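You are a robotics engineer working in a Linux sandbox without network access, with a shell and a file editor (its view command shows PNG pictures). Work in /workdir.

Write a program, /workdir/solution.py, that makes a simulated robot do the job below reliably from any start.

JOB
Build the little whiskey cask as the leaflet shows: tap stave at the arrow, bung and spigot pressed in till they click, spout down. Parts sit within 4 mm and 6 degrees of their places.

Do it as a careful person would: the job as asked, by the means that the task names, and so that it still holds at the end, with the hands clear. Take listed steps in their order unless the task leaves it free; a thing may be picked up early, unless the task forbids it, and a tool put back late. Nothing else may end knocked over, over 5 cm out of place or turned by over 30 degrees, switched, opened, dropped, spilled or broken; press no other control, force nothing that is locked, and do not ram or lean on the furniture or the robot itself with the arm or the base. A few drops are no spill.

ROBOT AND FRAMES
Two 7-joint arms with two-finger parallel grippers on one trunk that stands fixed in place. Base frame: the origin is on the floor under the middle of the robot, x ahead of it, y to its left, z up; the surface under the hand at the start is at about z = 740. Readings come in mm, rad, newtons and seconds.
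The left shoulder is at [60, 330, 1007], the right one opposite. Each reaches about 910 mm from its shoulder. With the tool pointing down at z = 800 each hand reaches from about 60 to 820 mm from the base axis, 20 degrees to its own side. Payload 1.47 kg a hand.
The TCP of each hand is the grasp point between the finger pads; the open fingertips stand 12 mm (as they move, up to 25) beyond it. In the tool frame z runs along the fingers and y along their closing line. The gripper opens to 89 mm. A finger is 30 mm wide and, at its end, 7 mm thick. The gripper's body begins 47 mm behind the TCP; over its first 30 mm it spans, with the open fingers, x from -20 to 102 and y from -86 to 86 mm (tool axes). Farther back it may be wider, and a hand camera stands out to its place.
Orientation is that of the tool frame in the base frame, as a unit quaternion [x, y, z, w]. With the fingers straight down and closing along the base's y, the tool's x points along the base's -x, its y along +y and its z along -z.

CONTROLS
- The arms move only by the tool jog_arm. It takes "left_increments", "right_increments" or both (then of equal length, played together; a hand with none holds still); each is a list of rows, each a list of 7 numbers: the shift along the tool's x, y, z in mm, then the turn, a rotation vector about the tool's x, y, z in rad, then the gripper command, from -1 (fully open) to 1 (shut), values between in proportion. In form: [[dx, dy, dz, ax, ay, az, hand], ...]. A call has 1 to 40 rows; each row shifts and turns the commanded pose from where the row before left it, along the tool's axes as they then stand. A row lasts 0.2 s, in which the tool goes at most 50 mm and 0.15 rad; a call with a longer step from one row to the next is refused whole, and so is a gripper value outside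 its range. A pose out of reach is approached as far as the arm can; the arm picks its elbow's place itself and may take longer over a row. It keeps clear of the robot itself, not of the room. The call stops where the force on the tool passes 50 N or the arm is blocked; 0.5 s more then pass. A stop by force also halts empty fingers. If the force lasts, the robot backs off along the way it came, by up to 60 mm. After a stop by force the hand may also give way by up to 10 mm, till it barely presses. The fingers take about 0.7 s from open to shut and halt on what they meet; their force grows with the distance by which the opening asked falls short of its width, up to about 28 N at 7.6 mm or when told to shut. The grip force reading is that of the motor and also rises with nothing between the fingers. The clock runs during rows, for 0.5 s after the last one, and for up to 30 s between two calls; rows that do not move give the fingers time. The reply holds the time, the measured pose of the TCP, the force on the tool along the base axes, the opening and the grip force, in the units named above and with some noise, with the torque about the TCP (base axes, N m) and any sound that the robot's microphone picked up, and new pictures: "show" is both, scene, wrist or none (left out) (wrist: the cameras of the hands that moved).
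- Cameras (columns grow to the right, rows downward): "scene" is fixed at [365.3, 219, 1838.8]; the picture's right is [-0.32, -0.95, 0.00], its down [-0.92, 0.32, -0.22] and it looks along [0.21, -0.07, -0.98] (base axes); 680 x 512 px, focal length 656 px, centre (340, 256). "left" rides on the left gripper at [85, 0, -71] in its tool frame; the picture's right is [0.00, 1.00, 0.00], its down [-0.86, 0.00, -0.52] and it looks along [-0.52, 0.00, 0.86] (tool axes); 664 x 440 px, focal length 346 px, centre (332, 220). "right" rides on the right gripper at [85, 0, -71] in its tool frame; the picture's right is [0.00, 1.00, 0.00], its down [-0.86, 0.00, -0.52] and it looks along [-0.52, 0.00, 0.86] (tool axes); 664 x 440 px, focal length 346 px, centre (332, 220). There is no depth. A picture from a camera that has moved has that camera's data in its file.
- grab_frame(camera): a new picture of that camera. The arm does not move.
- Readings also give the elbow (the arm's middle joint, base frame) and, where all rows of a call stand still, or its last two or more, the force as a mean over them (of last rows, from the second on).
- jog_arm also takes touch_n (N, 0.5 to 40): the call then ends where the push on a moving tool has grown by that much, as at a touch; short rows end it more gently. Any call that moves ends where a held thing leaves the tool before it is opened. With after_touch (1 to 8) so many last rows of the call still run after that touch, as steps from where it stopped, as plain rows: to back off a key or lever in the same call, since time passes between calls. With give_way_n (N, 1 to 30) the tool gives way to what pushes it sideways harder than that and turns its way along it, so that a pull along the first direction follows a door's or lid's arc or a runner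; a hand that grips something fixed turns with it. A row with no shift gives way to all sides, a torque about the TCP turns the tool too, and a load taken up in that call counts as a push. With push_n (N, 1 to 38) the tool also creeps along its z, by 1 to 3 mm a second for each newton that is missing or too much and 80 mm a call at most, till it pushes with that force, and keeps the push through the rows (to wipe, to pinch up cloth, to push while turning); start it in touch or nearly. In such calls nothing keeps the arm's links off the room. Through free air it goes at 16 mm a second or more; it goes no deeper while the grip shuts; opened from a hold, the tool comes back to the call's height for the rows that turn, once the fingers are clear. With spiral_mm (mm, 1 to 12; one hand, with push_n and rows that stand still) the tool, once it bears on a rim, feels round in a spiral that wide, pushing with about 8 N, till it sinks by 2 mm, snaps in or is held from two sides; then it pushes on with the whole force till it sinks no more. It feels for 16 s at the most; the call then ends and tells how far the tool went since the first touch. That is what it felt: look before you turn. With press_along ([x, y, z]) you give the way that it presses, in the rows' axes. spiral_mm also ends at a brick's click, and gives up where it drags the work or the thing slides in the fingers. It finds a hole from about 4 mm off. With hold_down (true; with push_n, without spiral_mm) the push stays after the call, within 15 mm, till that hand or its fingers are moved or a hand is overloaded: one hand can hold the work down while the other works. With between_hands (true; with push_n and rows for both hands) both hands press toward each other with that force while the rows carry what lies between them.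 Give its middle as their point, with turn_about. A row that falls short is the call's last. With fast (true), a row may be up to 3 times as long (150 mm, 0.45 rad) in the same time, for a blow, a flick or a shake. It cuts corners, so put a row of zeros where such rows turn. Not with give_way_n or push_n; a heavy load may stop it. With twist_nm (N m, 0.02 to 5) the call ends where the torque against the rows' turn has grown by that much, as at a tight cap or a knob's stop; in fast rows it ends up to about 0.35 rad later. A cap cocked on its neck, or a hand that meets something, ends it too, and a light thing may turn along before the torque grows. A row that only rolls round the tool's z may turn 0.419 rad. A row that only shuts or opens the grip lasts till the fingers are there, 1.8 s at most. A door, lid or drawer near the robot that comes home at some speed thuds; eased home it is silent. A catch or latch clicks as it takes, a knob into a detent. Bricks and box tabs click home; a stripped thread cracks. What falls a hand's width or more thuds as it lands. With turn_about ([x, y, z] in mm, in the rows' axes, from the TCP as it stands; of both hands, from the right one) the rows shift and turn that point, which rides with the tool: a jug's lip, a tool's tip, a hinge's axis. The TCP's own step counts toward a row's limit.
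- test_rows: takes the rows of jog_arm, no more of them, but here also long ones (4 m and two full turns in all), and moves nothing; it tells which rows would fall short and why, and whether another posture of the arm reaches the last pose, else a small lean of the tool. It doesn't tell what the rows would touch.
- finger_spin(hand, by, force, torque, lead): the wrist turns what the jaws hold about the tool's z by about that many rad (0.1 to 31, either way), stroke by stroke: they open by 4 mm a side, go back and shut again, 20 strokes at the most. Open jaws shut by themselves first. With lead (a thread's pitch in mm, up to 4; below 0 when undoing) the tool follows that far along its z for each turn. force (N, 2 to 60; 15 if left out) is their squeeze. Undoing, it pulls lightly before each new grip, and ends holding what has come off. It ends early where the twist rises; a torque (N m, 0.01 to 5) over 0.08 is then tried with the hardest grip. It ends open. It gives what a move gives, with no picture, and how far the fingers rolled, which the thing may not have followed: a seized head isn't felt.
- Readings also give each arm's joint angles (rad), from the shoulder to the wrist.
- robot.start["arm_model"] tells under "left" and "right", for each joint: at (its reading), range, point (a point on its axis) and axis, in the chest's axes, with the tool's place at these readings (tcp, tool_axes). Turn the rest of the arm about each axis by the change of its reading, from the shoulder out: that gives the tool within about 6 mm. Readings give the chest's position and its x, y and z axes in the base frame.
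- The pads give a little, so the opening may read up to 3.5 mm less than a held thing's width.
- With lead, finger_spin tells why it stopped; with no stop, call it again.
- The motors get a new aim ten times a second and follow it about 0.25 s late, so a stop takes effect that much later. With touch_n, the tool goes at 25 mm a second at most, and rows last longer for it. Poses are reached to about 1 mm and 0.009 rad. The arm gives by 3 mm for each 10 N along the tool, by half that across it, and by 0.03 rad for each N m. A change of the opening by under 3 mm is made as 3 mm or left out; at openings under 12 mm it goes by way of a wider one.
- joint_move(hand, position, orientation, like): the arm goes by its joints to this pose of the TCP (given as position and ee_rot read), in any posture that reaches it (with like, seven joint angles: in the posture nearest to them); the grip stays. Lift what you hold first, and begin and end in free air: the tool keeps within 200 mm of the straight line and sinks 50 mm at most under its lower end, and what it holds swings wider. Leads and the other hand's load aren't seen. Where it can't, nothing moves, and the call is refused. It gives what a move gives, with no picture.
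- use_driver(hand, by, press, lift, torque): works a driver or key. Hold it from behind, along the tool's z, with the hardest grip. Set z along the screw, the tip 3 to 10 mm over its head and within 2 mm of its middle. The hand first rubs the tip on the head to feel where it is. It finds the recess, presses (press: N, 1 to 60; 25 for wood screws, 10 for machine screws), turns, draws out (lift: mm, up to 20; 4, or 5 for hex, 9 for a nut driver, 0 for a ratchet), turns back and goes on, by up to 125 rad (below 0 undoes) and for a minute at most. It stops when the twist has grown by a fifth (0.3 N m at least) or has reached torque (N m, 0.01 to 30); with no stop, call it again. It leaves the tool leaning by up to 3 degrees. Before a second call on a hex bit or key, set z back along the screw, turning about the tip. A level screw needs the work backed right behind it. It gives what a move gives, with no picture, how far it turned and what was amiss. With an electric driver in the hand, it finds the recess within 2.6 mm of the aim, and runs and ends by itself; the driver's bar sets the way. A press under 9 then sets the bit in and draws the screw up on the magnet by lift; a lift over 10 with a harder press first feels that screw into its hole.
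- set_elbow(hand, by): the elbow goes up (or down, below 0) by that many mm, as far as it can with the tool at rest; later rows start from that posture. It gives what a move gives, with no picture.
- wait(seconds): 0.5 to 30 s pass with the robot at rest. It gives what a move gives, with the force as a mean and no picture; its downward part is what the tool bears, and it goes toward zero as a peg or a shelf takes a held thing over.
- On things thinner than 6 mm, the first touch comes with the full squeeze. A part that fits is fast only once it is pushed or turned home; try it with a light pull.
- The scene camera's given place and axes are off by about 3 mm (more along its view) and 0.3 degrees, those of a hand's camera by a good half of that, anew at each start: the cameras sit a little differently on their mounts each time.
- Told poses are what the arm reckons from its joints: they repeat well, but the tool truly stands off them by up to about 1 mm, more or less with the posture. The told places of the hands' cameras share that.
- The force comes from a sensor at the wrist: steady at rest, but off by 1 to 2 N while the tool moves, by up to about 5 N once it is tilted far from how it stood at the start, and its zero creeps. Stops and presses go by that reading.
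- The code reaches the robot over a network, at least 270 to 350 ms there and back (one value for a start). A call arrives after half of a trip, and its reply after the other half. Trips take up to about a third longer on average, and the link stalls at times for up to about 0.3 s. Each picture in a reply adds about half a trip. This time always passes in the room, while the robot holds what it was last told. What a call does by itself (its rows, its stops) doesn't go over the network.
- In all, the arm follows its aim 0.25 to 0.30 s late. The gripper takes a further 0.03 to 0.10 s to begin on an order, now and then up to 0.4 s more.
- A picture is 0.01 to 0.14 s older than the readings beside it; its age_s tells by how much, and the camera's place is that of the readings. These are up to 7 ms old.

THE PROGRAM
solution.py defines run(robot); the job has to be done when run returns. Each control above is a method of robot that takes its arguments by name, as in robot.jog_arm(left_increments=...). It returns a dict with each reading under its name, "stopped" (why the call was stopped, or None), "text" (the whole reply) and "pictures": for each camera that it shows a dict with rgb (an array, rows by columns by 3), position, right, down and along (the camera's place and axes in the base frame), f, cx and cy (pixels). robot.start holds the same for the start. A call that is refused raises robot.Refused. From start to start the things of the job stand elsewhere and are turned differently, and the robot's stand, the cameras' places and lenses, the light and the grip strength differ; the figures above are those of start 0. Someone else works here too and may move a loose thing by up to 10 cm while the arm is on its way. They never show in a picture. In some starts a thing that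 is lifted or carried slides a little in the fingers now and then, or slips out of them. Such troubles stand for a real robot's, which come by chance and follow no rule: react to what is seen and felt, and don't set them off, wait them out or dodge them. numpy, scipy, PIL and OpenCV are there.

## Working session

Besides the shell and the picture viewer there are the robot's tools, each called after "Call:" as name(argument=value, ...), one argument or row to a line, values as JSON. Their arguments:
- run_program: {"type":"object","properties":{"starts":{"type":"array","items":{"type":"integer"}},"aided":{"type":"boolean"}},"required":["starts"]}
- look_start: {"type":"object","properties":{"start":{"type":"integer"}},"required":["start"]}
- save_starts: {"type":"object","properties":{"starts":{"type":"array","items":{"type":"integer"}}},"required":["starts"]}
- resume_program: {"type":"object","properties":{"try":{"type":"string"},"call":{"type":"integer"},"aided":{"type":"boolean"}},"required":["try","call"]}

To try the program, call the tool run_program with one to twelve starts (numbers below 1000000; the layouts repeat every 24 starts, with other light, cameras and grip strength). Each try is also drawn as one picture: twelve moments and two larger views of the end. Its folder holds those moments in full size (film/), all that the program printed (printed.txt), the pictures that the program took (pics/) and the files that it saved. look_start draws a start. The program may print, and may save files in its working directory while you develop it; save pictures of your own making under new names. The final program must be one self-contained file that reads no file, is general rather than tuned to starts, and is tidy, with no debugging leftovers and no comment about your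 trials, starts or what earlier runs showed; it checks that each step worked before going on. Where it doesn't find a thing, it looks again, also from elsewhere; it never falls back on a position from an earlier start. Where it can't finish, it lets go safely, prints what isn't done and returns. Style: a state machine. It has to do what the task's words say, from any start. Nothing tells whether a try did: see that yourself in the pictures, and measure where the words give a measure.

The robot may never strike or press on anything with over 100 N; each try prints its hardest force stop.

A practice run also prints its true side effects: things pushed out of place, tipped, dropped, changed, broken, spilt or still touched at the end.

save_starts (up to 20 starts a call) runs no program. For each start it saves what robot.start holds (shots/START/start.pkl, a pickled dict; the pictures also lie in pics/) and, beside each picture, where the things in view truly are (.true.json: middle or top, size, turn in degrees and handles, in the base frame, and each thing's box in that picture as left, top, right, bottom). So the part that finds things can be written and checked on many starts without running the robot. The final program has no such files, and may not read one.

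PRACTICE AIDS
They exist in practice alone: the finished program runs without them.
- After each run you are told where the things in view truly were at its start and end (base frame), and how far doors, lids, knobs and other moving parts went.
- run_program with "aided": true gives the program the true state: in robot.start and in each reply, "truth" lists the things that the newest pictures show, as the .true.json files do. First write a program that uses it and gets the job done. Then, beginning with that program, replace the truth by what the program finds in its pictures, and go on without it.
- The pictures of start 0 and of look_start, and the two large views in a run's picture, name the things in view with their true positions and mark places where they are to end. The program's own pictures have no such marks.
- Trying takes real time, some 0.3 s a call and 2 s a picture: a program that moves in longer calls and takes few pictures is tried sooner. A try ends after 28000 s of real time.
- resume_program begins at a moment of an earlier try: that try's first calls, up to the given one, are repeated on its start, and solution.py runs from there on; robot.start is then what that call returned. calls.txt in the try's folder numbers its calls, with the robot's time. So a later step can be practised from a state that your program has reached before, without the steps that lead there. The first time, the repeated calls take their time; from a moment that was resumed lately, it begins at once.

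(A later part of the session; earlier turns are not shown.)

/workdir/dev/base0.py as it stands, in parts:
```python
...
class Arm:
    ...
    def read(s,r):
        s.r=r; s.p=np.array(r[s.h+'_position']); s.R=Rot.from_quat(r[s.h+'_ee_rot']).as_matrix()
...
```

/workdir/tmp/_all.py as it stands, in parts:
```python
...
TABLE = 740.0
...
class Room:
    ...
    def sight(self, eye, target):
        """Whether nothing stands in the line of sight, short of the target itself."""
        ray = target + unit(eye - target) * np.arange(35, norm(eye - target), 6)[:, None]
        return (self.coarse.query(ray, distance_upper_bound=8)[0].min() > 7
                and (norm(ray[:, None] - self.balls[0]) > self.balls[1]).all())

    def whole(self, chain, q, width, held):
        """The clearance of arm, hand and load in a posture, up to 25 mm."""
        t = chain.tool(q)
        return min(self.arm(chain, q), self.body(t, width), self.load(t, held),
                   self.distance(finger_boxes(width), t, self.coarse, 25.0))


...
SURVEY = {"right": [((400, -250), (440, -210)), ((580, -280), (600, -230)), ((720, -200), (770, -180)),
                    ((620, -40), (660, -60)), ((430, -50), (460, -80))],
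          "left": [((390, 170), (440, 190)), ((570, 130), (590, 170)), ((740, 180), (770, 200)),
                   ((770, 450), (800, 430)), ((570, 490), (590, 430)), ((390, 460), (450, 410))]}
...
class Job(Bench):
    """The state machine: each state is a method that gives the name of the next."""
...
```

```bash
cd /workdir; cat src/70_bench.py src/80_job.py
```

```text
# ---------------------------------------------------------------- what is known of the bench

# Camera places and the points that they look at, to see all of the bench from two sides at least.
SURVEY = {"right": [((400, -250), (440, -210)), ((580, -280), (600, -230)), ((720, -200), (770, -180)),
                    ((620, -40), (660, -60)), ((430, -50), (460, -80))],
          "left": [((390, 170), (440, 190)), ((570, 130), (590, 170)), ((740, 180), (770, 200)),
                   ((770, 450), (800, 430)), ((570, 490), (590, 430)), ((390, 460), (450, 410))]}
BENCH_LOW, BENCH_HIGH = np.array([240, -420, TABLE]), np.array([1020, 660, TABLE])
PARTS = {"head": 1, "iron hoop": 1, "copper hoop": 1, "brass hoop": 1, "spigot": 1, "bung": 1, "oak stave": 8}


def sheet(rings, spacing=12.0):
    return surface_points(Shape(rings, spacing=1e3).quads, spacing)


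class Bench:
    """The things on the bench, and the looking that keeps that knowledge fresh."""

    def __init__(self, robot):
        reading = dict(robot.start)
        self.left, self.right = Arm(robot, "left", reading), Arm(robot, "right", reading)
        self.left.other, self.right.other = self.right, self.left
        self.fixed = {}  # stand, rack, holder and leaflet by name
        self.loose = []
        self.built = []  # the parts of the cask, in the order they went in
        # Until the bench has been seen, all the room that things could take up is out of bounds.
        self.bounds = sheet([block((200, 1100), (-650, 750), [TABLE])[0], block((200, 1100), (-650, 750), [885])[0]])
        self.bounds = np.r_[self.bounds, sheet([block((780, 1100), (-650, 750), [TABLE])[0], block((930, 1100), (-650, 750), [1010])[0]])]
        self.strays = np.zeros((0, 3))

    @property
    def things(self):
        return [*self.fixed.values(), *self.loose, *self.built]

    @property
    def stand(self):
        return self.fixed["stand"].pose

    def all_of(self, name):
        return [thing for thing in self.loose if thing.kind.name.endswith(name)]

    def room(self, arm, without=(), extra=(), alone=False):
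        """What the arm has to keep clear of: things, bounds, the trunk and, unless alone, the other arm."""
        points = [self.bounds, self.strays] + [thing.skin for thing in [*self.things, *extra] if thing not in without]
        centres, radii = grid([-20], [0], np.arange(700, 1150, 80)), np.full(6, 150)
        if not alone:
            other = arm.other
            points.append(apply(other.tool, surface_points(box_quads(other.boxes()), 7)))
            points += [other.load.skin] if other.held else []
            more = other.chain.balls(other.q)
            centres, radii = np.r_[centres, more[0]], np.r_[radii, more[1] + 10]
        return Room(np.concatenate(points), (centres, radii))

    def screens(self, thing):
        return quads_of([other for other in self.things if other is not thing])

    def look(self, arm, target, eyes, without=()):
        """A view of the target from the handiest of the eyes, or None where there is none."""
        room = self.room(arm)
        q = arm.viewpoint(room, self.room(arm, without) if without else room, np.asarray(target, float), eyes)
        if q is None:
            return None
        arm.travel(room, q)
        return arm.snap()

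    def park(self, arm):
        """Out of the other arm's way, high over its own side of the bench."""
        if abs(arm.tool[1, 3]) < 380 or arm.tool[2, 3] < 980:
            sign = np.sign(arm.chain.shoulder[1])
            t = pose((420, sign * 430, 1030), frame(0.3 * X - Z, X))
            room = self.room(arm)
            q, _ = arm.posture(room, t, near=0)
            if q is not None:
                arm.travel(room, q)

    def sweep(self, arm, shift=(0, 0)):
        self.park(arm.other)
        views = []
        for place, aim in SURVEY[arm.side]:
            eye = np.r_[np.add(place, shift), 1110]
            inward = unit((arm.chain.shoulder - eye) * (1, 1, 0))
            views.append(self.look(arm, np.r_[aim, TABLE], [(eye + inward * by, by / 30) for by in (0, 25, 50, 90)], self.things))
        return [v for v in views if v]

    def search(self, name, views, most=1, least=0.5, height=135):
        return find(KINDS[name], views, BENCH_LOW, BENCH_HIGH + height * Z, self.things, most, least)

    def find_fixed(self, views):
        for name, height in (("stand", 45), ("rack", 10), ("holder", 8), ("leaflet", 135)):
            if name not in self.fixed:
                self.fixed.update({name: thing for thing in self.search(name, views, least=0.22, height=height)})

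    def find_loose(self, views):
        """Looks for the parts that are neither built in nor known; gives the names of those still missing."""
        missing = []
        for name, count in PARTS.items():
            word = name.split()[-1] if count > 1 else name
            count -= sum(thing.kind.name.endswith(word) for thing in self.loose + self.built)
            if count > 0:
                found = self.search(name, views, count, 0.5 if word == "stave" else 0.38, 135 if word == "stave" else 60)
                self.loose += found
                missing += [name] * (count - len(found))
        if not any(thing.kind.name == "tap stave" for thing in self.things):
            self.tell_tap_stave(views)
        hull = Hull(KINDS["oak stave"], views, BENCH_LOW, BENCH_HIGH + 135 * Z, self.things) if "oak stave" in missing else None
        self.strays = np.zeros((0, 3)) if hull is None else hull.solid_points()
        return missing

    def tell_tap_stave(self, views):
        """The tap stave is the one with brass where the boss would be."""
        shares = []
        for stave in self.all_of("stave"):
            points = apply(stave.pose @ BOSS, ring(8.3, 0.5, 10))
            facing = [v for v in views if unit(apply(inv(stave.pose @ BOSS), v.eye))[2] > 0.2]
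            uv = [v.project(points[~v.hidden(points, self.screens(stave))]) for v in facing]
            seen = sum(sample(v.open, u).sum() for v, u in zip(facing, uv))
            brass = sum(sample(v.open - v.misfit(BOSS_BRASS), u).sum() for v, u in zip(facing, uv))
            shares.append((brass / (seen + 3), stave))
        share, stave = max(shares, key=lambda pair: pair[0], default=(0, None))
        if share > 0.3:
            stave.kind = KINDS["tap stave"]

    def set_bounds(self):
        """The wall behind the leaflet, the leaflet's props, and the neighbouring kit to the right of the parts."""
        leaflet = self.fixed["leaflet"].pose
        foot, wall = leaflet[0, 3] - 100, leaflet[0, 3] + 105
        side = min(thing.skin[:, 1].min() for thing in self.things) - 32
        self.bounds = np.concatenate([
            apply(leaflet, sheet([block((-94, 96), (-210, 210), [0])[0], block((55, 60), (-210, 210), [260])[0]], 7)),
            grid([wall], np.arange(-650, 750, 12), np.arange(TABLE, 1350, 12)),
            sheet(block((500, wall), (side - 350, side), (TABLE, 862))),
            sheet([block((foot, wall), (side - 450, side - 60), [TABLE])[0], block((foot + 150, wall), (side - 450, side - 60), [1005])[0]])])

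    def set_up_camera(self, arm, views):
        """Calibrates the hand's camera on the stand, seen with the hand turned three ways."""
        stand, room = self.fixed["stand"], self.room(arm)
        out = (stand.pose[:3, 3] - arm.chain.shoulder) * (1, 1, 0)
        middle = stand.pose[:3, 3] - unit(out) * max(0, norm(out) - 650)
        views = list(views)
        for angle in (-1.6, 0, 1.6):
            for height in (150, 190, 230):
                q, _ = arm.posture(room, pose(middle + height * Z, frame(-Z, heading(bearing(out) + angle))))
                if q is not None and room.whole(arm.chain, q, WIDE, None) > 15:
                    arm.travel(room, q)
                    views.append(arm.snap())
                    break
        t, arm.mount = calibrate(STAND, stand.pose, views, arm.mount, self.screens(stand))
        return t

    def refit(self, thing, views, least=0.45):
        """Moves a thing to where the views show it, if they bear it out nearby; the last view has to agree."""
        screens = self.screens(thing)
        new = settled(thing.kind, thing.pose, views, screens) if thing in self.loose else refined(thing.kind, thing.pose, views, screens)
        shown = views[-1].shown_edges(thing.kind.shape, new.pose, screens)
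        agreed = views[-1].agreement(thing.kind.shape, new.pose, shown) + 5 > 0.7 * least * shown[1].sum()
        if new.score > least and agreed:
            thing.pose, thing.score = new.pose, new.score
        return new.score > least and agreed

    def side_view(self, arm, thing, away_from=()):
        """A close view of a thing from a side that differs from those of the given eyes."""
        eyes = []
        for angle, (rise, distance) in itertools.product(np.arange(8) * np.pi / 4, ((1.15, 215), (0.85, 230), (1.05, 290))):
            way = np.cos(rise) * heading(angle) + np.sin(rise) * Z
            likeness = max((way @ unit(eye - thing.middle) for eye in away_from), default=0)
            eyes.append((thing.middle + way * distance, 8 * max(0, likeness - 0.7) + (distance - 215) / 100))
        return self.look(arm, thing.middle, eyes, [thing])

    def check_load(self, arm, views):
        """Measures how the held thing sits between the fingers."""
        kind, tool = arm.held.kind, arm.tool
        if arm.width < 0.45 * arm.held_width - 1:
            raise Trouble(f"the {kind.name} is not in the hand")
        screens, pads = quads_of(self.things), pose(Z * (fingertip(arm.width) - 12))
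        best = refined(kind, arm.load.pose, views, screens, IN_HAND, tool[:3, :3])
        for angle, slide in itertools.product((0, 0.1, -0.1, 0.22, -0.22, 0.4, -0.4), (0, 6)):
            if best.score < 0.6 and (angle or slide):
                t = shifted(tool @ pads @ turn(1, angle) @ inv(pads) @ arm.held.pose, -slide * Z)
                best = max(best, refined(kind, t, views, screens, IN_HAND, tool[:3, :3]), key=lambda thing: thing.score)
        if best.score < 0.4:
            raise Trouble(f"the {kind.name} can't be made out in the hand")
        arm.held = Thing(kind, inv(tool) @ best.pose, best.score)


# ---------------------------------------------------------------- the job

class Job(Bench):
    """The state machine: each state is a method that gives the name of the next."""

    def __init__(self, robot):
        super().__init__(robot)
        self.post = None  # the right arm's posture and its camera's correction while it watches the left one work

    # ------------------------------------------------------------ states

    def survey(self):
        views = {arm: self.sweep(arm) for arm in (self.right, self.left)}
        both = views[self.left] + views[self.right]
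        self.find_fixed(both)
        if "stand" not in self.fixed or "leaflet" not in self.fixed:
            raise Trouble("the stand or the leaflet isn't in sight")
        missing = self.find_loose(both)
        self.set_bounds()
        self.fixed["stand"].pose = self.set_up_camera(self.left, views[self.left])
        self.park(self.left)
        self.set_up_camera(self.right, views[self.right])
        for thing in self.things:
            if thing is not self.fixed["stand"]:
                self.refit(thing, views[self.left if thing.middle[1] > 0 else self.right], 0.2)
        return "staves"

    def staves(self):
        if len(self.built) == 8:
            return "done"
        self.take_post()
        stave, plan = self.choose_stave()
        grasp = self.pick(self.left, stave, plan)
        (self.set_in if grasp.style == "top" else self.stand_up)(grasp)
        return "staves"

    # ------------------------------------------------------------ picking

    def pick(self, arm, thing, plan):
        """Looks at the thing from close by, takes it as the plan says and lifts it."""
        grasp = plan(thing)
        views = [v for v in [self.side_view(arm, thing, [(grasp.above @ CAMERA)[:3, 3]])] if v]
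        for _ in range(3):
            arm.travel(self.room(arm), grasp.posture)
            views.append(arm.snap())
            if not self.refit(thing, views):
                raise Trouble(f"the {thing.kind.name} isn't where it was")
            grasp = plan(thing)
            if grasp is None:
                raise Trouble(f"there is no way to take the {thing.kind.name}")
            if np.dot(apart(arm.tool, grasp.above), (1, 100)) < 25:
                break
        else:
            arm.travel(self.room(arm), grasp.posture)
        tool = thing.pose @ grasp.pose
        arm.opening = grasp.opening
        arm.move(grasp.above, stride=10)
        arm.grip(grasp.opening)
        arm.move(backed(tool, 36), stride=20, exact=True)
        if arm.feel(tool, stride=5) > 2.5:
            arm.move(grasp.above, stride=15)
            raise Trouble(f"the fingers met something on the way to the {thing.kind.name}")
        arm.grip(0)
        if not -4.5 < arm.width - grasp.width < 2.5:
            arm.grip(grasp.opening)
            arm.move(grasp.above, stride=15)
            raise Trouble(f"the {thing.kind.name} isn't between the fingers as it should be")
        self.loose.remove(thing)
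        arm.held, arm.held_width = Thing(thing.kind, inv(grasp.pose)), grasp.width
        stopped = arm.jog(line(arm.tool, grasp.lift[0], 7) + line(*grasp.lift, 25))
        if stopped:
            raise Trouble(f"lifting the {thing.kind.name} failed: {stopped}")
        self.check_load(arm, [arm.snap()])
        return grasp

    def let_go(self, arm, play, back):
        """Opens the fingers by play and draws the hand back; gives the thing as it was left."""
        thing = arm.load
        arm.grip(arm.held_width + play)
        arm.held = None
        arm.move(backed(arm.tool, back), stride=15)
        arm.opening = WIDE
        return thing

    # ------------------------------------------------------------ staves

    def slot(self, k):
        """The place of the k-th stave, counted anticlockwise from the arrow."""
        return self.stand @ turn(2, (k - 2) * np.pi / 4) @ pose((0, APOTHEM + 9.1, GROOVE_FLOOR + 62.5))

    def take_post(self):
        """Sets the right camera where it sees the stand and the bench in front of it."""
        arm, middle = self.right, self.stand[:3, 3]
        if self.post is None:
            self.park(self.left)
            eyes = [(middle + heading(angle) * 345 + 200 * Z, abs(angle + 1.95)) for angle in (-1.95, -1.7, -2.2, -1.45)]
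            view = self.look(arm, middle + (-45, 20, 120), eyes, self.things)
            if view is None:
                raise Trouble("the right camera has no place to watch from")
            self.post = calibrate(STAND, self.stand, [view], arm.mount, self.screens(self.fixed["stand"]), PINNED)[1]

    def both_views(self):
        view = self.right.snap()
        view.pose = view.told @ self.post
        return [view, self.left.snap()]

    def choose_stave(self):
        """The stave to take next, and the plan that gives its grasp."""
        loose = self.all_of("stave")
        leaning = [stave for stave in loose if not propped_by(stave, self.fixed.values())]
        props = {stave: [other for other in leaning if other is not stave and norm(other.middle - stave.middle) < 130 and
                         propped_by(other, [t for t in self.things if t is not other]) and
                         not propped_by(other, [t for t in self.things if t not in (stave, other)])] for stave in loose}
        wanted = self.all_of("oak stave" if self.built else "tap stave")
        options = [(stave, 5 * bool(props[stave]), True) for stave in wanted]
        options += [(other, 2 + 5 * bool(props[other]), False) for stave in wanted for other in props[stave] if other not in wanted]
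        best, least = None, np.inf
        for stave, extra, due in sorted(options, key=lambda option: option[1] + option[0].tilt):
            plan = functools.partial(self.plan_stave, due=due)
            grasp = plan(stave, ceiling=least - extra)
            if grasp is not None:
                best, least = (stave, plan), grasp.cost + extra
        if best is None:
            raise Trouble("no stave can be taken")
        return best

    def plan_stave(self, stave, due, ceiling=np.inf):
        k, room = len(self.built), self.room(self.left, [stave])
        standing = stave.tilt < 0.06 and abs(stave.middle[2] - TABLE - 62.5) < 3 and norm(stave.middle[:2] - (420, 280)) < 230
        grasps = (stave_grasps(-2.0 * (0 < k < 7)) if due else []) + ([] if standing else stave_grasps())
        spots = self.free_spots(stave)
        return best_grasp(self.left, stave, grasps, room, lambda grasp: self.plan_set_in(grasp, room) if grasp.style == "top"
                          else self.plan_set_down(self.left, grasp, stave.kind, spots, room), ceiling)

    def plan_set_in(self, grasp, room):
        slot = self.slot(len(self.built))
        tool = slot @ grasp.pose
        low = shifted(tool, 7 * slot[:3, 1] + 22 * Z)
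        hover = shifted(low, 128 * Z)
        q, cost = self.left.posture(room, hover, [low, tool], near=0.05)
        clear = q is not None and min(room.body(t, 24) for t in (tool, low)) > 2
        return (cost, q) if clear else (np.inf, None)

    def free_spots(self, thing):
        """Places on the bench before the left arm with room to stand something, the best first."""
        points = thinned(np.concatenate([self.strays] + [other.skin for other in self.things if other is not thing]), 7)
        places = grid(np.arange(350, 620, 25), np.arange(60, 540, 25))
        gaps = np.minimum(cKDTree(points[:, :2]).query(places)[0], norm(places - self.stand[:2, 3]) - 90)
        tall = points[points[:, 2] > TABLE + 55, :2]
        gaps = np.minimum(gaps, cKDTree(tall).query(places)[0] - 45) if len(tall) else gaps
        costs = norm(places - (410, 270)) / 200 + 25 / np.clip(gaps, 1, 90) + 1e3 * (gaps < 36)
        spots = []
        for k in np.argsort(costs):
            if costs[k] < 1e3 and len(spots) < 5 and all(norm(places[k] - place) > 60 for place, _ in spots):
                spots.append((places[k], costs[k]))
        return spots

    def plan_set_down(self, arm, grasp, kind, spots, room):
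        """The cost of standing the held thing upright on a free spot, with the posture over it and its pose there."""
        best = np.inf, None
        for (place, extra), angle in itertools.product(spots, np.arange(12) * np.pi / 6):
            if extra + 0.3 < best[0]:
                goal = pose(np.r_[place, TABLE - kind.box[0, 2]], about(2, angle))
                tool = goal @ grasp.pose
                away = backed(tool, 60)
                q, cost = arm.posture(room, shifted(tool, 45 * Z), [tool, away], near=0.05)
                if cost + extra < best[0] and min(room.body(t, grasp.width + 20) for t in (tool, away)) > 8:
                    best = cost + extra, (q, goal)
        return best

    def aim(self, arm, goal, views, above):
        """Measures the load and brings it exactly to a place above its goal."""
        self.check_load(arm, views)
        arm.move(shifted(goal, above) @ inv(arm.held.pose), stride=20, exact=True)

    def stand_up(self, grasp):
        arm, (q, goal) = self.left, grasp.after
        arm.travel(self.room(arm), q)
        self.aim(arm, goal, self.both_views(), 8 * Z)
        self.aim(arm, goal, self.both_views(), 3 * Z)
        arm.feel(shifted(goal, -0.8 * Z) @ inv(arm.held.pose), touch=3, stride=1)
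        thing = self.let_go(arm, 20, 60)
        self.loose.append(thing)
        arm.move(shifted(arm.tool, 40 * Z))
        if not self.refit(thing, self.both_views()):
            raise Trouble(f"the {thing.kind.name} didn't stay standing")

    def set_in(self, grasp):
        """Down beside its neighbours, in toward the middle just over the rim, and down into the groove."""
        arm, k = self.left, len(self.built)
        arm.travel(self.room(arm), grasp.after)
        slot = self.slot(k)
        out = slot[:3, 1]
        self.aim(arm, slot, self.both_views(), 7 * out + 135 * Z)
        if arm.feel(shifted(slot, 7 * out + 22 * Z) @ inv(arm.held.pose), stride=5) > 3:
            raise Trouble("the stave met something on its way down")
        views = self.both_views()
        self.check_load(arm, views)
        stand = refined(KINDS["stand"], self.stand, views[1:], np.r_[self.screens(self.fixed["stand"]), arm.load.quads], (2, 2, 1, 1e-3, 1e-3, 0.01))
        if stand.score > 0.3:
            slot = stand.pose @ inv(self.stand) @ slot
        seat = slot @ inv(arm.held.pose)
        arm.move(shifted(seat, 5 * out + 21 * Z), stride=3, exact=True)
        arm.feel(shifted(seat, 0.5 * out + 20.5 * Z), touch=6, stride=1.5)
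        short = arm.feel(shifted(seat, -1.2 * Z), touch=6, stride=2)
        if short > 4:
            raise Trouble("the stave didn't go into the groove")
        stave = self.let_go(arm, 10, 50)
        self.built.append(stave)
        if not self.refit(stave, self.both_views(), 0.3):
            raise Trouble("the stave isn't in its place")


def run(robot):
    job, state = Job(robot), "survey"
    while state != "done":
        state = getattr(job, state)()
```

```bash
cd /workdir; cat dev/debug.py dev/build.py; cat dev/conf.txt; cat tmp/plan0.py tmp/lib.py tmp/data.py tmp/par.sh
```

```text
# ---- development hooks (not part of the final program)
import os, pickle, sys, time, traceback
np.set_printoptions(precision=2, suppress=True, linewidth=200)
LOG = open("log.txt", "w", buffering=1)
DBG = dict(calls=0, n=0, job=None, t0=time.time())
CONF = eval(open("/workdir/dev/conf.txt").read())
def log(*a): print("[%d]" % DBG["calls"], *a, file=LOG)
def deg(step): return (np.array(step) * [1, 1, 1, 57.3, 57.3, 57.3]).round(1)
def overlay(tag, views, things):
    ims = []
    for v in views[-4:]:
        im = cv2.resize((255 * (v.rgb[..., ::-1] / 255.) ** .7).astype(np.uint8), None, fx=2, fy=2, interpolation=cv2.INTER_CUBIC)
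        for n, th in enumerate(things):
            k, w = v.shown_edges(th.kind.shape, th.pose)
            for p in (v.project(apply(th.pose, th.kind.shape.points[k])) + .5) * 2 - .5:
                cv2.circle(im, tuple(np.round(p).astype(int).tolist()), 1, [(0, 255, 0), (255, 0, 255), (255, 255, 0)][n % 3], -1)
        u = np.clip(v.project(things[0].middle) * 2 - 280, 0, v.size * 2 - 560).astype(int)
        ims.append(im[u[1]:u[1] + 560, u[0]:u[0] + 560])
    name = "d%03d_%s.jpg" % (DBG["calls"], tag.replace(" ", "_"))
    cv2.imwrite(name, np.hstack(ims))
def wrap(cls, name):
    def deco(f):
        old = getattr(cls, name)
        setattr(cls, name, lambda self, *a, **k: f(old, self, *a, **k))
    return deco
@wrap(View, "__init__")
def _(old, self, picture, *a, **k):
    old(self, picture, *a, **k); self.rgb = picture["rgb"]
@wrap(Arm, "snap")
def _(old, self):
    DBG["calls"] += 1; v = old(self); v.call = DBG["calls"]
    pickle.dump(dict(told=v.told, pose=v.pose, tool=self.tool, width=self.width, screens=v.screens, side=self.side,
                     held=self.held and (self.held.kind.name, self.held.pose), png=cv2.imencode(".png", v.rgb)[1]), open("v%03d.pkl" % DBG["calls"], "wb"))
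    return v
@wrap(Arm, "call")
def _(old, self, control, **k):
    DBG["calls"] += 1
    r = old(self, control, **k)
    extra = [l for l in r["text"].split("\n") if l.split(":")[0] not in r]
    log("  ", self.side[0], control[:4], len(k.get(self.side + "_increments", [])), "T" if "touch_n" in k else "", self.tool[:3, 3].round(1), "w", self.width, "F", self.force, "t", r["t"],
        *(["STOP", r["stopped"]] if r["stopped"] else []), *extra)
    if "truth" in r: DBG["truth"] = r["truth"]
    return r
@wrap(Arm, "feel")
def _(old, self, *a, **k):
    left = old(self, *a, **k); log("feel left %.1f" % left); return left
@wrap(Bench, "refit")
def _(old, self, thing, views, *a, **k):
    before = thing.pose; ok = old(self, thing, views, *a, **k)
    log("refit", thing.kind.name, ok, "%.2f" % thing.score, thing.middle.round(1), "tilt %.1f" % np.degrees(thing.tilt), deg(offset(before, thing.pose)))
    if len(views) < 5: overlay("refit", views, [thing])
    return ok
@wrap(Bench, "check_load")
def _(old, self, arm, views):
    before = arm.held.pose
    try: old(self, arm, views)
    finally:
        log("load %.2f" % arm.held.score, deg(offset(before, arm.held.pose))); overlay("load", views, [arm.load])
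@wrap(Bench, "set_up_camera")
def _(old, self, arm, views):
    t = old(self, arm, views); log("camera", arm.side, deg(offset(SAME, arm.mount) * [1, 1, 1, 10, 10, 10]), "told", deg(offset(CAMERA, arm.camera)), "stand", t[:3, 3], np.degrees(bearing(t[:3, 0]))); return t
@wrap(Bench, "find_loose")
def _(old, self, views):
    m = old(self, views); log("missing", m, "strays", len(self.strays))
    for t in self.things: log("  ", t.kind.name, "%.2f" % t.score, t.middle.round(), "tilt %.0f" % np.degrees(t.tilt))
    return m
@wrap(Job, "pick")
def _(old, self, arm, thing, plan):
    log("PICK", thing.kind.name, thing.middle.round(), "tilt %.0f" % np.degrees(thing.tilt))
    g = old(self, arm, thing, plan); log("grasp", g.style, "cost %.1f width %.1f open %.1f" % (g.cost, g.width, g.opening), g.pose[:3, 3], g.pose[:3, 2], g.pose[:3, 0]); return g
def dump(job, state):
    pack = lambda t: (t.kind.name, t.pose, t.score)
    d = {k: v for k, v in job.__dict__.items() if k not in ("left", "right", "fixed", "loose", "built")}
    arms = {a.side: (a.camera, a.mount, a.opening, a.held and pack(a.held), a.held_width) for a in (job.left, job.right)}
    pickle.dump((state, DBG["calls"], d, arms, [pack(t) for t in job.fixed.values()], [pack(t) for t in job.loose], [pack(t) for t in job.built]), open("state%03d.pkl" % DBG["calls"], "wb"))
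def restore(job, name):
    state, DBG["calls"], d, arms, fixed, loose, built = pickle.load(open(name, "rb"))
    un = lambda p: Thing(KINDS[p[0]], p[1], p[2])
    job.__dict__.update(d); job.fixed = {p[0]: un(p) for p in fixed}; job.loose = [un(p) for p in loose]; job.built = [un(p) for p in built]
    for a in (job.left, job.right):
        a.camera, a.mount, a.opening, held, a.held_width = arms[a.side]; a.held = held and un(held)
    return state
def run(robot):
    if CONF.get("resume") and not all(s in robot.start.get("pictures", {}) for s in ("left", "right")):
        robot.start["pictures"] = {s: dict(position=np.zeros(3), along=Z, right=X) for s in ("left", "right")}
    job, state = Job(robot), "survey"
    if CONF.get("resume"): state = restore(job, CONF["resume"])
    steps = 0
    try:
        while state != "done" and steps < CONF.get("steps", 999) and state != CONF.get("until"):
            dump(job, state); log("STATE", state, "built", len(job.built), "real %.0f" % (time.time() - DBG["t0"]))
            state = job.step(state) if hasattr(job, "step") else getattr(job, state)(); steps += 1
        dump(job, state)
    except Exception:
        log(traceback.format_exc()); print(traceback.format_exc()[-500:])
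    log("END", state, "built", len(job.built), "real %.0f" % (time.time() - DBG["t0"]))
    print("END", state, "built", len(job.built), "calls", DBG["calls"])
import glob,sys
def source(upto='99'):
    return ''.join(open(f).read() for f in sorted(glob.glob('/workdir/src/[0-9]*.py')) if f.split('/')[-1][:2]<=upto)
if __name__=='__main__':
    s=source().rstrip('\n')+'\n'
    for f in sys.argv[1:]: s+='\n\n'+open(f).read()
    open('/workdir/solution.py','w').write(s); print(len(s.splitlines()),'lines')
dict(steps=6)
from lib import *
class Fake:
    Refused=ValueError
    start=pickle.load(open('/workdir/shots/0/start.pkl','rb'))
def make(lay):
    j=Job(Fake);mount,K=pickle.load(open('k%d.pkl'%lay,'rb'))
    for n,t in K:
        if n in('stand','rack','holder'): j.fixed[n]=Thing(KINDS[n],t)
        else: j.loose.append(Thing(KINDS[n],t))
    f='lf%d.pkl'%lay
    import os
    if not os.path.exists(f):
        V=[mk(pic(lay,n)) for n in ('l0','l1','l2','l3','l4','l5','r0','r1','r2')];j.find_fixed(V);print(lay,j.fixed['leaflet'].score,j.fixed['leaflet'].pose[:2,3]);pickle.dump(j.fixed['leaflet'].pose,open(f,'wb'))
    j.fixed['leaflet']=Thing(KINDS['leaflet'],pickle.load(open(f,'rb')))
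    for n,tn in(('head','cask head'),('iron hoop',)*2,('copper hoop',)*2,('brass hoop',)*2): j.loose.append(Thing(KINDS[n],pose(np.r_[tr(lay,tn)[0]['centre'][:2],740])))
    T=tr(lay,'oak stave')+tr(lay,'tap stave');F=pickle.load(open('s%d.pkl'%lay,'rb'))
    for r in T:
        f=min(F,key=lambda f:norm(f[:3,3]-r['centre']))
        if norm(f[:3,3]-r['centre'])<5: j.loose.append(Thing(KINDS[r['name']],f))
    j.set_bounds()
    for a,t in((j.left,pose((420,430,1030),frame(.3*X-Z,X))),(j.right,pose((420,-430,1030),frame(.3*X-Z,X)))): put(a,a.chain.postures(t)[0][0])
    return j
def put(a,q):
    t=a.chain.tool(q);a.reading.update({a.side+'_joint angles':q,a.side+'_position':t[:3,3],a.side+'_ee_rot':Rotation.from_matrix(t[:3,:3]).as_quat()})
if __name__=='__main__':
  for lay in map(int,sys.argv[1:]):
    j=make(lay);s='%2d'%lay;t0=time.time()
    if not j.all_of('tap stave'): j.built.append(Thing(KINDS['tap stave'],j.slot(0)))
    while j.all_of('stave'):
        try: st,plan=j.choose_stave()
        except Trouble: s+=' STUCK '+str([(t.middle.round().tolist(),round(np.degrees(t.tilt))) for t in j.all_of('stave')]);break
        g=plan(st);s+=' %s%.1f'%(g.style[0],g.cost)
        if g.style=='top': j.loose.remove(st);j.built.append(Thing(st.kind,j.slot(len(j.built))))
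        else: st.pose=g.after[1];s+='@%.0f'%np.degrees(np.arccos(-g.pose[2,2]))
    print(s,'%.0fs'%(time.time()-t0),flush=True)
import sys,time,pickle,glob
sys.path.insert(0,'/workdir/dev')
import build
open('/workdir/tmp/_all.py','w').write(build.source())
from _all import *
from data import *
np.set_printoptions(precision=2,suppress=True,linewidth=170)
def draw(v,rgb,items,sc=2,gam=0.7,crop=None,screens=None):
    im=cv2.resize((255*(rgb[...,::-1]/255.)**gam).astype(np.uint8),None,fx=sc,fy=sc,interpolation=cv2.INTER_CUBIC);U=[]
    cols=[(0,255,0),(255,0,255),(255,255,0),(0,0,255),(255,0,0),(0,255,255),(255,255,255),(128,255,128)]
    for n,(shape,t) in enumerate(items):
        k,w=v.shown_edges(shape,t,screens);P=apply(t,shape.points[k]);T=shape.tangents[k]@t[:3,:3].T*0.8
        a=(v.project(P-T)+.5)*sc-.5;b=(v.project(P+T)+.5)*sc-.5;U.append(a)
        for p,q in zip(a,b): cv2.line(im,tuple(np.round(p*8).astype(int).tolist()),tuple(np.round(q*8).astype(int).tolist()),cols[n%8],1,cv2.LINE_AA,3)
    if crop is not None and len(np.concatenate(U)):
        U=np.concatenate(U);lo=np.maximum(U.min(0)-crop,0).astype(int);hi=(U.max(0)+crop).astype(int);im=im[lo[1]:hi[1],lo[0]:hi[0]]
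    return im
def shape_fit(make,x0,obs,sig,its=6,slack=FREE):
    """obs: list of (views,t); fits shape parameters with a free pose for each"""
    x=np.array(x0,float);T=[t for _,t in obs]
    for it in range(its):
        S=make(x);H=np.diag(1/np.square(sig));g=H@(np.array(x0)-x);sc=[]
        D=[]
        for j in range(len(x)):
            y=x.copy();y[j]+=1e-3;S2=make(y);D.append((S2.points-S.points)/1e-3 if S2.points.shape==S.points.shape else S.points*0)
        D=np.array(D)
        for i,(views,_) in enumerate(obs):
            T[i],s,_=fit(S,T[i],views,slack=slack,reaches=(4,3,2,1.5) if it==0 else (1.5,1));sc.append(s);A=[];B=[];W=[]
            for v in views:
                sh=v.shown_edges(S,T[i])
                if not len(sh[0]): continue
                J,m,w=v.pulls(S,T[i],sh,2 if it<its-2 else 1.2);A.append(np.c_[np.einsum('jnk,nk->nj',D[:,sh[0]]@T[i][:3,:3].T,J[:,:3]),J]);B.append(m);W.append(w/(1+(m/1.)**2))
            A,B,W=map(np.concatenate,(A,B,W));h=A.T*W@A;b=A.T*W@B;n=len(x);h[n:,n:]+=np.diag(1/np.square(slack))
            K=h[:n,n:]@np.linalg.inv(h[n:,n:]);H=H+h[:n,:n]-K@h[n:,:n];g=g+b[:n]-K@b[n:]
        x+=np.linalg.solve(H,g)
    print(x,'\n sd',np.sqrt(np.diag(np.linalg.inv(H))),'\n score',np.array(sc));return x,T
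CAM=pose([85,0,-71],frame(np.array([-0.5175,0,0.8557]),Y))
def toolof(c): return pose(c['position'],frame(c['along'],np.array(c['right'],float)))@inv(CAM)
FING=Shape(block((-17,17),(44,60),(-60,13)),block((-17,17),(-60,-44),(-60,13)))
def load(f): return list(pickle.load(open('/workdir/runs/'+f+'.pkl','rb'))['pictures'].values())[0]
def mk(c,mount=np.eye(4)): 
    v=View(c,mount,screens=[FING.placed(toolof(c))]);v.rgb=c['rgb'];return v
def tr(lay,name): return [t for t in truth(lay) if t['name']==name]
import glob,pickle,numpy as np,cv2
def folder(lay):
    for s in range(100,124):
        if s%24==lay: return glob.glob('/workdir/runs/00[89]_start%d'%s)[0]
def shot(lay,n): return pickle.load(open(folder(lay)+'/%s.pkl'%n,'rb'))
def pic(lay,n): return list(shot(lay,n)['pictures'].values())[0]
def truth(lay):
    T=[]
    for n in ['l0','l1','l2','l3','l4','l5','l6','stand0','small0','small1','r0','r1','r2','s']:
        r=shot(lay,n)
        for t in r.get('truth',[]):
            if not any(u['name']==t['name'] and np.linalg.norm(np.subtract(u['centre'],t['centre']))<10 for u in T): T.append(t)
    return T
def tile(ims,cols,out='/workdir/tmp/a.png',sc=1):
    ims=[cv2.resize(i,None,fx=sc,fy=sc,interpolation=cv2.INTER_AREA if sc<1 else cv2.INTER_CUBIC) if sc!=1 else i for i in ims]
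    ims=[np.dstack([i]*3) if i.ndim==2 else i for i in ims]
    H=max(i.shape[0] for i in ims);W=max(i.shape[1] for i in ims)
    rows=-(-len(ims)//cols); o=np.zeros((H*rows,W*cols,3),np.uint8)
    for k,i in enumerate(ims): o[k//cols*H:k//cols*H+i.shape[0],k%cols*W:k%cols*W+i.shape[1]]=i
    cv2.imwrite(out,o)
export OMP_NUM_THREADS=1 OPENBLAS_NUM_THREADS=1
python3 $1 0 1 2 3 4 5 6 7 8 9 10 11 > o1.txt 2>&1 &
sleep 1.5; python3 $1 12 13 14 15 16 17 18 19 20 21 22 23 > o2.txt 2>&1; wait; cat o1.txt o2.txt
```

View /workdir/start0/pics/000_scene.png

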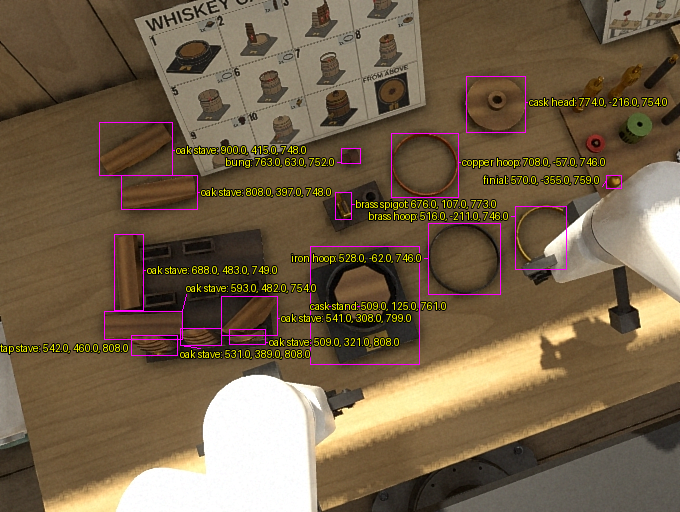

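```bash
cd /workdir/tmp; (nohup bash par.sh plan0.py > plan_all.txt 2>&1 &) ; cd ..; python3 dev/build.py dev/debug.py; ls runs
```

```text
1786 lines
002_start1
004_start0
005_start0
006_start1
007_start0
007_start1
008_start100
008_start101
008_start102
008_start103
008_start104
008_start105
008_start106
008_start107
008_start108
008_start109
008_start110
008_start111
009_start112
009_start113
009_start114
009_start115
009_start116
009_start117
009_start118
009_start119
009_start120
009_start121
009_start122
009_start123
```

Call:
run_program(
  starts=[0,1,2,3],
)

```text
start 0: the program ran to its end; ended at 11 s after 4 calls; force stops 0; side effects: none; picture: runs/010_start0/film.png
truly, at the start (base frame, mm): cask stand middle [509.0, 125.0, 761.0], turned -91.0 degrees; tap stave middle [542.0, 460.0, 808.0], turned -101.0 degrees; oak stave middle [531.0, 389.0, 808.0], turned -100.0 degrees; oak stave middle [509.0, 321.0, 808.0], turned -100.0 degrees; oak stave middle [688.0, 483.0, 749.0], turned -99.0 degrees; oak stave middle [593.0, 482.0, 754.0], turned 163.0 degrees; oak stave middle [541.0, 308.0, 799.0], turned -119.0 degrees; oak stave middle [900.0, 415.0, 748.0], turned -165.0 degrees; oak stave middle [808.0, 397.0, 748.0], turned 172.0 degrees; iron hoop middle [528.0, -62.0, 746.0], turned 90.0 degrees; copper hoop middle [708.0, -57.0, 746.0], turned -86.0 degrees; brass hoop middle [516.0, -211.0, 746.0], turned 112.0 degrees; cask head middle [774.0, -216.0, 754.0], turned 81.0 degrees; bung middle [763.0, 63.0, 752.0], turned 91.0 degrees; brass spigot middle [676.0, 107.0, 773.0], turned -86.0 degrees; finial middle [570.0, -355.0, 759.0], turned -90.0 degrees
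truly, at the end (base frame, mm): cask stand middle [509.0, 125.0, 761.0], turned -91.0 degrees; tap stave middle [542.0, 460.0, 808.0], turned -101.0 degrees; oak stave middle [531.0, 389.0, 808.0], turned -100.0 degrees; oak stave middle [509.0, 321.0, 808.0], turned -100.0 degrees; oak stave middle [688.0, 483.0, 749.0], turned -99.0 degrees; oak stave middle [593.0, 482.0, 754.0], turned 163.0 degrees; oak stave middle [541.0, 308.0, 799.0], turned -119.0 degrees; oak stave middle [900.0, 415.0, 748.0], turned -165.0 degrees; oak stave middle [808.0, 397.0, 748.0], turned 172.0 degrees; iron hoop middle [528.0, -62.0, 746.0], turned 90.0 degrees; copper hoop middle [708.0, -57.0, 746.0], turned -86.0 degrees; brass hoop middle [516.0, -211.0, 746.0], turned 112.0 degrees; cask head middle [774.0, -216.0, 754.0], turned 81.0 degrees; bung middle [763.0, 63.0, 752.0], turned 91.0 degrees; brass spigot middle [676.0, 107.0, 773.0], turned -86.0 degrees; finial middle [570.0, -425.0, 759.0], turned -90.0 degrees
Traceback (most recent call last):
  File "solution.py", line 1781, in run
    state = job.step(state) if hasattr(job, "step") else getattr(job, state)(); steps += 1
                                                         ~~~~~~~~~~~~~~~~~~~^^
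  File "solution.py", line 1487, in survey
    raise Trouble("the stand or the leaflet isn't in sight")
<run_path>.Trouble: the stand or the leaflet isn't in sight

END survey built 0 calls 4

start 1: the program ran to its end; ended at 7 s after 3 calls; force stops 0; side effects: none; picture: runs/010_start1/film.png
truly, at the start (base frame, mm): cask stand middle [593.0, 60.0, 761.0], turned -90.0 degrees; tap stave middle [566.0, 357.0, 808.0], turned -90.0 degrees; oak stave middle [400.0, 251.0, 748.0], turned 122.0 degrees; oak stave middle [534.0, 193.0, 749.0], turned 0.0 degrees; oak stave middle [590.0, 432.0, 748.0], turned -151.0 degrees; oak stave middle [670.0, 298.0, 768.0], turned 82.0 degrees; oak stave middle [618.0, 220.0, 808.0], turned 33.0 degrees; oak stave middle [710.0, 451.0, 748.0], turned 106.0 degrees; oak stave middle [691.0, 382.0, 755.0], turned -172.0 degrees; iron hoop middle [414.0, -52.0, 746.0], turned -78.0 degrees; copper hoop middle [724.0, -100.0, 746.0], turned -84.0 degrees; brass hoop middle [423.0, -285.0, 746.0], turned -151.0 degrees; cask head middle [826.0, -271.0, 754.0], turned 114.0 degrees; bung middle [761.0, 12.0, 762.0], turned -84.0 degrees; brass spigot middle [757.0, 65.0, 773.0], turned -84.0 degrees; finial middle [570.0, -405.0, 759.0], turned -90.0 degrees
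truly, at the end (base frame, mm): cask stand middle [593.0, 60.0, 761.0], turned -90.0 degrees; tap stave middle [566.0, 357.0, 808.0], turned -90.0 degrees; oak stave middle [400.0, 251.0, 748.0], turned 122.0 degrees; oak stave middle [534.0, 193.0, 749.0], turned 0.0 degrees; oak stave middle [590.0, 432.0, 748.0], turned -151.0 degrees; oak stave middle [670.0, 298.0, 768.0], turned 82.0 degrees; oak stave middle [618.0, 220.0, 808.0], turned 33.0 degrees; oak stave middle [710.0, 451.0, 748.0], turned 106.0 degrees; oak stave middle [691.0, 382.0, 755.0], turned -172.0 degrees; iron hoop middle [414.0, -52.0, 746.0], turned -78.0 degrees; copper hoop middle [724.0, -100.0, 746.0], turned -84.0 degrees; brass hoop middle [423.0, -285.0, 746.0], turned -151.0 degrees; cask head middle [826.0, -271.0, 754.0], turned 114.0 degrees; bung middle [761.0, 12.0, 762.0], turned -84.0 degrees; brass spigot middle [757.0, 65.0, 773.0], turned -84.0 degrees; finial middle [570.0, -405.0, 759.0], turned -90.0 degrees
Traceback (most recent call last):
  File "solution.py", line 1781, in run
    state = job.step(state) if hasattr(job, "step") else getattr(job, state)(); steps += 1
                                                         ~~~~~~~~~~~~~~~~~~~^^
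  File "solution.py", line 1487, in survey
    raise Trouble("the stand or the leaflet isn't in sight")
<run_path>.Trouble: the stand or the leaflet isn't in sight

END survey built 0 calls 3

start 2: the program ran to its end; ended at 6 s after 3 calls; force stops 0; side effects: none; picture: runs/010_start2/film.png
truly, at the start (base frame, mm): cask stand middle [572.0, 73.0, 761.0], turned 97.0 degrees; tap stave middle [566.0, 357.0, 808.0], turned -90.0 degrees; oak stave middle [607.0, 320.0, 808.0], turned -117.0 degrees; oak stave middle [663.0, 241.0, 769.0], turned -90.0 degrees; oak stave middle [647.0, 455.0, 748.0], turned 69.0 degrees; oak stave middle [760.0, 280.0, 765.0], turned 73.0 degrees; oak stave middle [713.0, 201.0, 754.0], turned -46.0 degrees; oak stave middle [873.0, 311.0, 802.0], turned 46.0 degrees; oak stave middle [814.0, 321.0, 749.0], turned -31.0 degrees; iron hoop middle [551.0, -110.0, 746.0], turned -90.0 degrees; copper hoop middle [729.0, -107.0, 746.0], turned -99.0 degrees; brass hoop middle [487.0, -268.0, 746.0], turned 56.0 degrees; cask head middle [722.0, -269.0, 754.0], turned 122.0 degrees; bung middle [804.0, 13.0, 752.0], turned -164.0 degrees; brass spigot middle [726.0, 82.0, 773.0], turned -91.0 degrees; finial middle [570.0, -405.0, 759.0], turned -90.0 degrees
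truly, at the end (base frame, mm): cask stand middle [572.0, 73.0, 761.0], turned 97.0 degrees; tap stave middle [566.0, 357.0, 808.0], turned -90.0 degrees; oak stave middle [607.0, 320.0, 808.0], turned -117.0 degrees; oak stave middle [663.0, 241.0, 769.0], turned -90.0 degrees; oak stave middle [647.0, 455.0, 748.0], turned 69.0 degrees; oak stave middle [760.0, 280.0, 765.0], turned 73.0 degrees; oak stave middle [713.0, 201.0, 754.0], turned -46.0 degrees; oak stave middle [873.0, 311.0, 802.0], turned 46.0 degrees; oak stave middle [814.0, 321.0, 749.0], turned -31.0 degrees; iron hoop middle [551.0, -110.0, 746.0], turned -90.0 degrees; copper hoop middle [729.0, -107.0, 746.0], turned -99.0 degrees; brass hoop middle [487.0, -268.0, 746.0], turned 56.0 degrees; cask head middle [722.0, -269.0, 754.0], turned 122.0 degrees; bung middle [804.0, 13.0, 752.0], turned -164.0 degrees; brass spigot middle [726.0, 82.0, 773.0], turned -91.0 degrees; finial middle [570.0, -405.0, 759.0], turned -90.0 degrees
Traceback (most recent call last):
  File "solution.py", line 1781, in run
    state = job.step(state) if hasattr(job, "step") else getattr(job, state)(); steps += 1
                                                         ~~~~~~~~~~~~~~~~~~~^^
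  File "solution.py", line 1487, in survey
    raise Trouble("the stand or the leaflet isn't in sight")
<run_path>.Trouble: the stand or the leaflet isn't in sight

END survey built 0 calls 3

start 3: the program ran to its end; ended at 6 s after 3 calls; force stops 0; side effects: none; picture: runs/010_start3/film.png
truly, at the start (base frame, mm): cask stand middle [611.0, 64.0, 761.0], turned -90.0 degrees; tap stave middle [566.0, 357.0, 808.0], turned -90.0 degrees; oak stave middle [568.0, 285.0, 808.0], turned -90.0 degrees; oak stave middle [376.0, 179.0, 748.0], turned -1.0 degrees; oak stave middle [623.0, 440.0, 748.0], turned 122.0 degrees; oak stave middle [786.0, 401.0, 750.0], turned 84.0 degrees; oak stave middle [631.0, 152.0, 773.0], turned 14.0 degrees; oak stave middle [823.0, 342.0, 802.0], turned 28.0 degrees; oak stave middle [767.0, 320.0, 750.0], turned -3.0 degrees; iron hoop middle [554.0, -119.0, 746.0], turned -88.0 degrees; copper hoop middle [740.0, -100.0, 746.0], turned -90.0 degrees; brass hoop middle [482.0, -283.0, 746.0], turned -54.0 degrees; cask head middle [739.0, -251.0, 754.0], turned 116.0 degrees; bung middle [768.0, -3.0, 752.0], turned -54.0 degrees; brass spigot middle [766.0, 113.0, 773.0], turned -102.0 degrees; finial middle [570.0, -405.0, 759.0], turned -90.0 degrees
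truly, at the end (base frame, mm): cask stand middle [611.0, 64.0, 761.0], turned -90.0 degrees; tap stave middle [566.0, 357.0, 808.0], turned -90.0 degrees; oak stave middle [568.0, 285.0, 808.0], turned -90.0 degrees; oak stave middle [376.0, 179.0, 748.0], turned -1.0 degrees; oak stave middle [623.0, 440.0, 748.0], turned 122.0 degrees; oak stave middle [786.0, 401.0, 750.0], turned 84.0 degrees; oak stave middle [631.0, 152.0, 773.0], turned 14.0 degrees; oak stave middle [823.0, 342.0, 802.0], turned 28.0 degrees; oak stave middle [767.0, 320.0, 750.0], turned -3.0 degrees; iron hoop middle [554.0, -119.0, 746.0], turned -88.0 degrees; copper hoop middle [740.0, -100.0, 746.0], turned -90.0 degrees; brass hoop middle [482.0, -283.0, 746.0], turned -54.0 degrees; cask head middle [739.0, -251.0, 754.0], turned 116.0 degrees; bung middle [768.0, -3.0, 752.0], turned -54.0 degrees; brass spigot middle [766.0, 113.0, 773.0], turned -102.0 degrees; finial middle [570.0, -405.0, 759.0], turned -90.0 degrees
Traceback (most recent call last):
  File "solution.py", line 1781, in run
    state = job.step(state) if hasattr(job, "step") else getattr(job, state)(); steps += 1
                                                         ~~~~~~~~~~~~~~~~~~~^^
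  File "solution.py", line 1487, in survey
    raise Trouble("the stand or the leaflet isn't in sight")
<run_path>.Trouble: the stand or the leaflet isn't in sight

END survey built 0 calls 3
```

```bash
cd /workdir; cat runs/010_start0/log.txt | head -20; cat > tmp/sv.py <<'E'
from plan0 import *
j=Job(Fake)
for arm in (j.right,j.left):
    room=j.room(arm)
    print('whole now',room.whole(arm.chain,arm.q,89,None))
    for place,aim in SURVEY[arm.side]:
        eye=np.r_[place,1110.];target=np.r_[aim,TABLE]
        print(place,room.sight(eye,target))
E
cd tmp; python3 sv.py; cat o1.txt o2.txt
```

```text
[0] STATE survey built 0 real 0
[1]    l join 0  [ 420.6  430.2 1029.6] w 88.8 F [0.4 0.1 0. ] t 3.6
[2]    r jog_ 9  [ 393.  -278.8 1008.8] w 88.8 F [-0.3  0.7  0.8] t 6.3
[4]    r join 0  [ 419.7 -429.9 1029.8] w 88.8 F [ 0.1 -0.5  0.1] t 10.4
[4] Traceback (most recent call last):
  File "solution.py", line 1781, in run
    state = job.step(state) if hasattr(job, "step") else getattr(job, state)(); steps += 1
                                                         ~~~~~~~~~~~~~~~~~~~^^
  File "solution.py", line 1487, in survey
    raise Trouble("the stand or the leaflet isn't in sight")
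<run_path>.Trouble: the stand or the leaflet isn't in sight

[4] END survey built 0 real 13
whole now 23.0
(400, -250) False
(580, -280) False
(720, -200) False
(620, -40) False
(430, -50) False
whole now 23.0
(390, 170) False
(570, 130) False
(740, 180) False
(770, 450) False
(570, 490) False
(390, 460) False
 0 t2.0 t2.0 e6.0@60 t1.5 e5.3@60 t1.6 t2.1 t1.9 STUCK [([900.0, 413.0, 746.0], 90), ([809.0, 396.0, 747.0], 90)] 25s
 1 t1.9 t1.7 e4.9@45 t1.8 e5.3@90 t4.1 e5.6@45 t3.1 e6.9@90 t1.9 e7.6@90 t1.9 37s
```

```bash
cd /workdir; python3 - <<'E'
import re
s=open('src/70_bench.py').read()
s=s.replace('''    def room(self, arm, without=(), extra=(), alone=False):
        """What the arm has to keep clear of: things, bounds, the trunk and, unless alone, the other arm."""
        points = [self.bounds, self.strays] + [thing.skin for thing in [*self.things, *extra] if thing not in without]''','''    def room(self, arm, without=(), extra=(), alone=False, bounded=True):
        """What the arm has to keep clear of: things, bounds, the trunk and, unless alone, the other arm."""
        points = [self.bounds[:len(self.bounds) * bounded], self.strays]
        points += [thing.skin for thing in [*self.things, *extra] if thing not in without]''')
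s=s.replace("self.room(arm, without) if without else room, np.asarray","self.room(arm, without, bounded=False), np.asarray")
open('src/70_bench.py','w').write(s)
E
python3 dev/build.py dev/debug.py; cat tmp/o1.txt tmp/o2.txt
```

```text
1787 lines
 0 t2.0 t2.0 e6.0@60 t1.5 e5.3@60 t1.6 t2.1 t1.9 STUCK [([900.0, 413.0, 746.0], 90), ([809.0, 396.0, 747.0], 90)] 25s
 1 t1.9 t1.7 e4.9@45 t1.8 e5.3@90 t4.1 e5.6@45 t3.1 e6.9@90 t1.9 e7.6@90 t1.9 37s
12 0.7853695443227618 [917.73  73.25]
12 t1.9 t1.7 e5.2@45 t1.8 e4.9@60 t4.2 e7.2@60 t3.2 STUCK [([531.0, 171.0, 748.0], 87), ([615.0, 305.0, 754.0], 90), ([738.0, 174.0, 753.0], 103)] 73s
```

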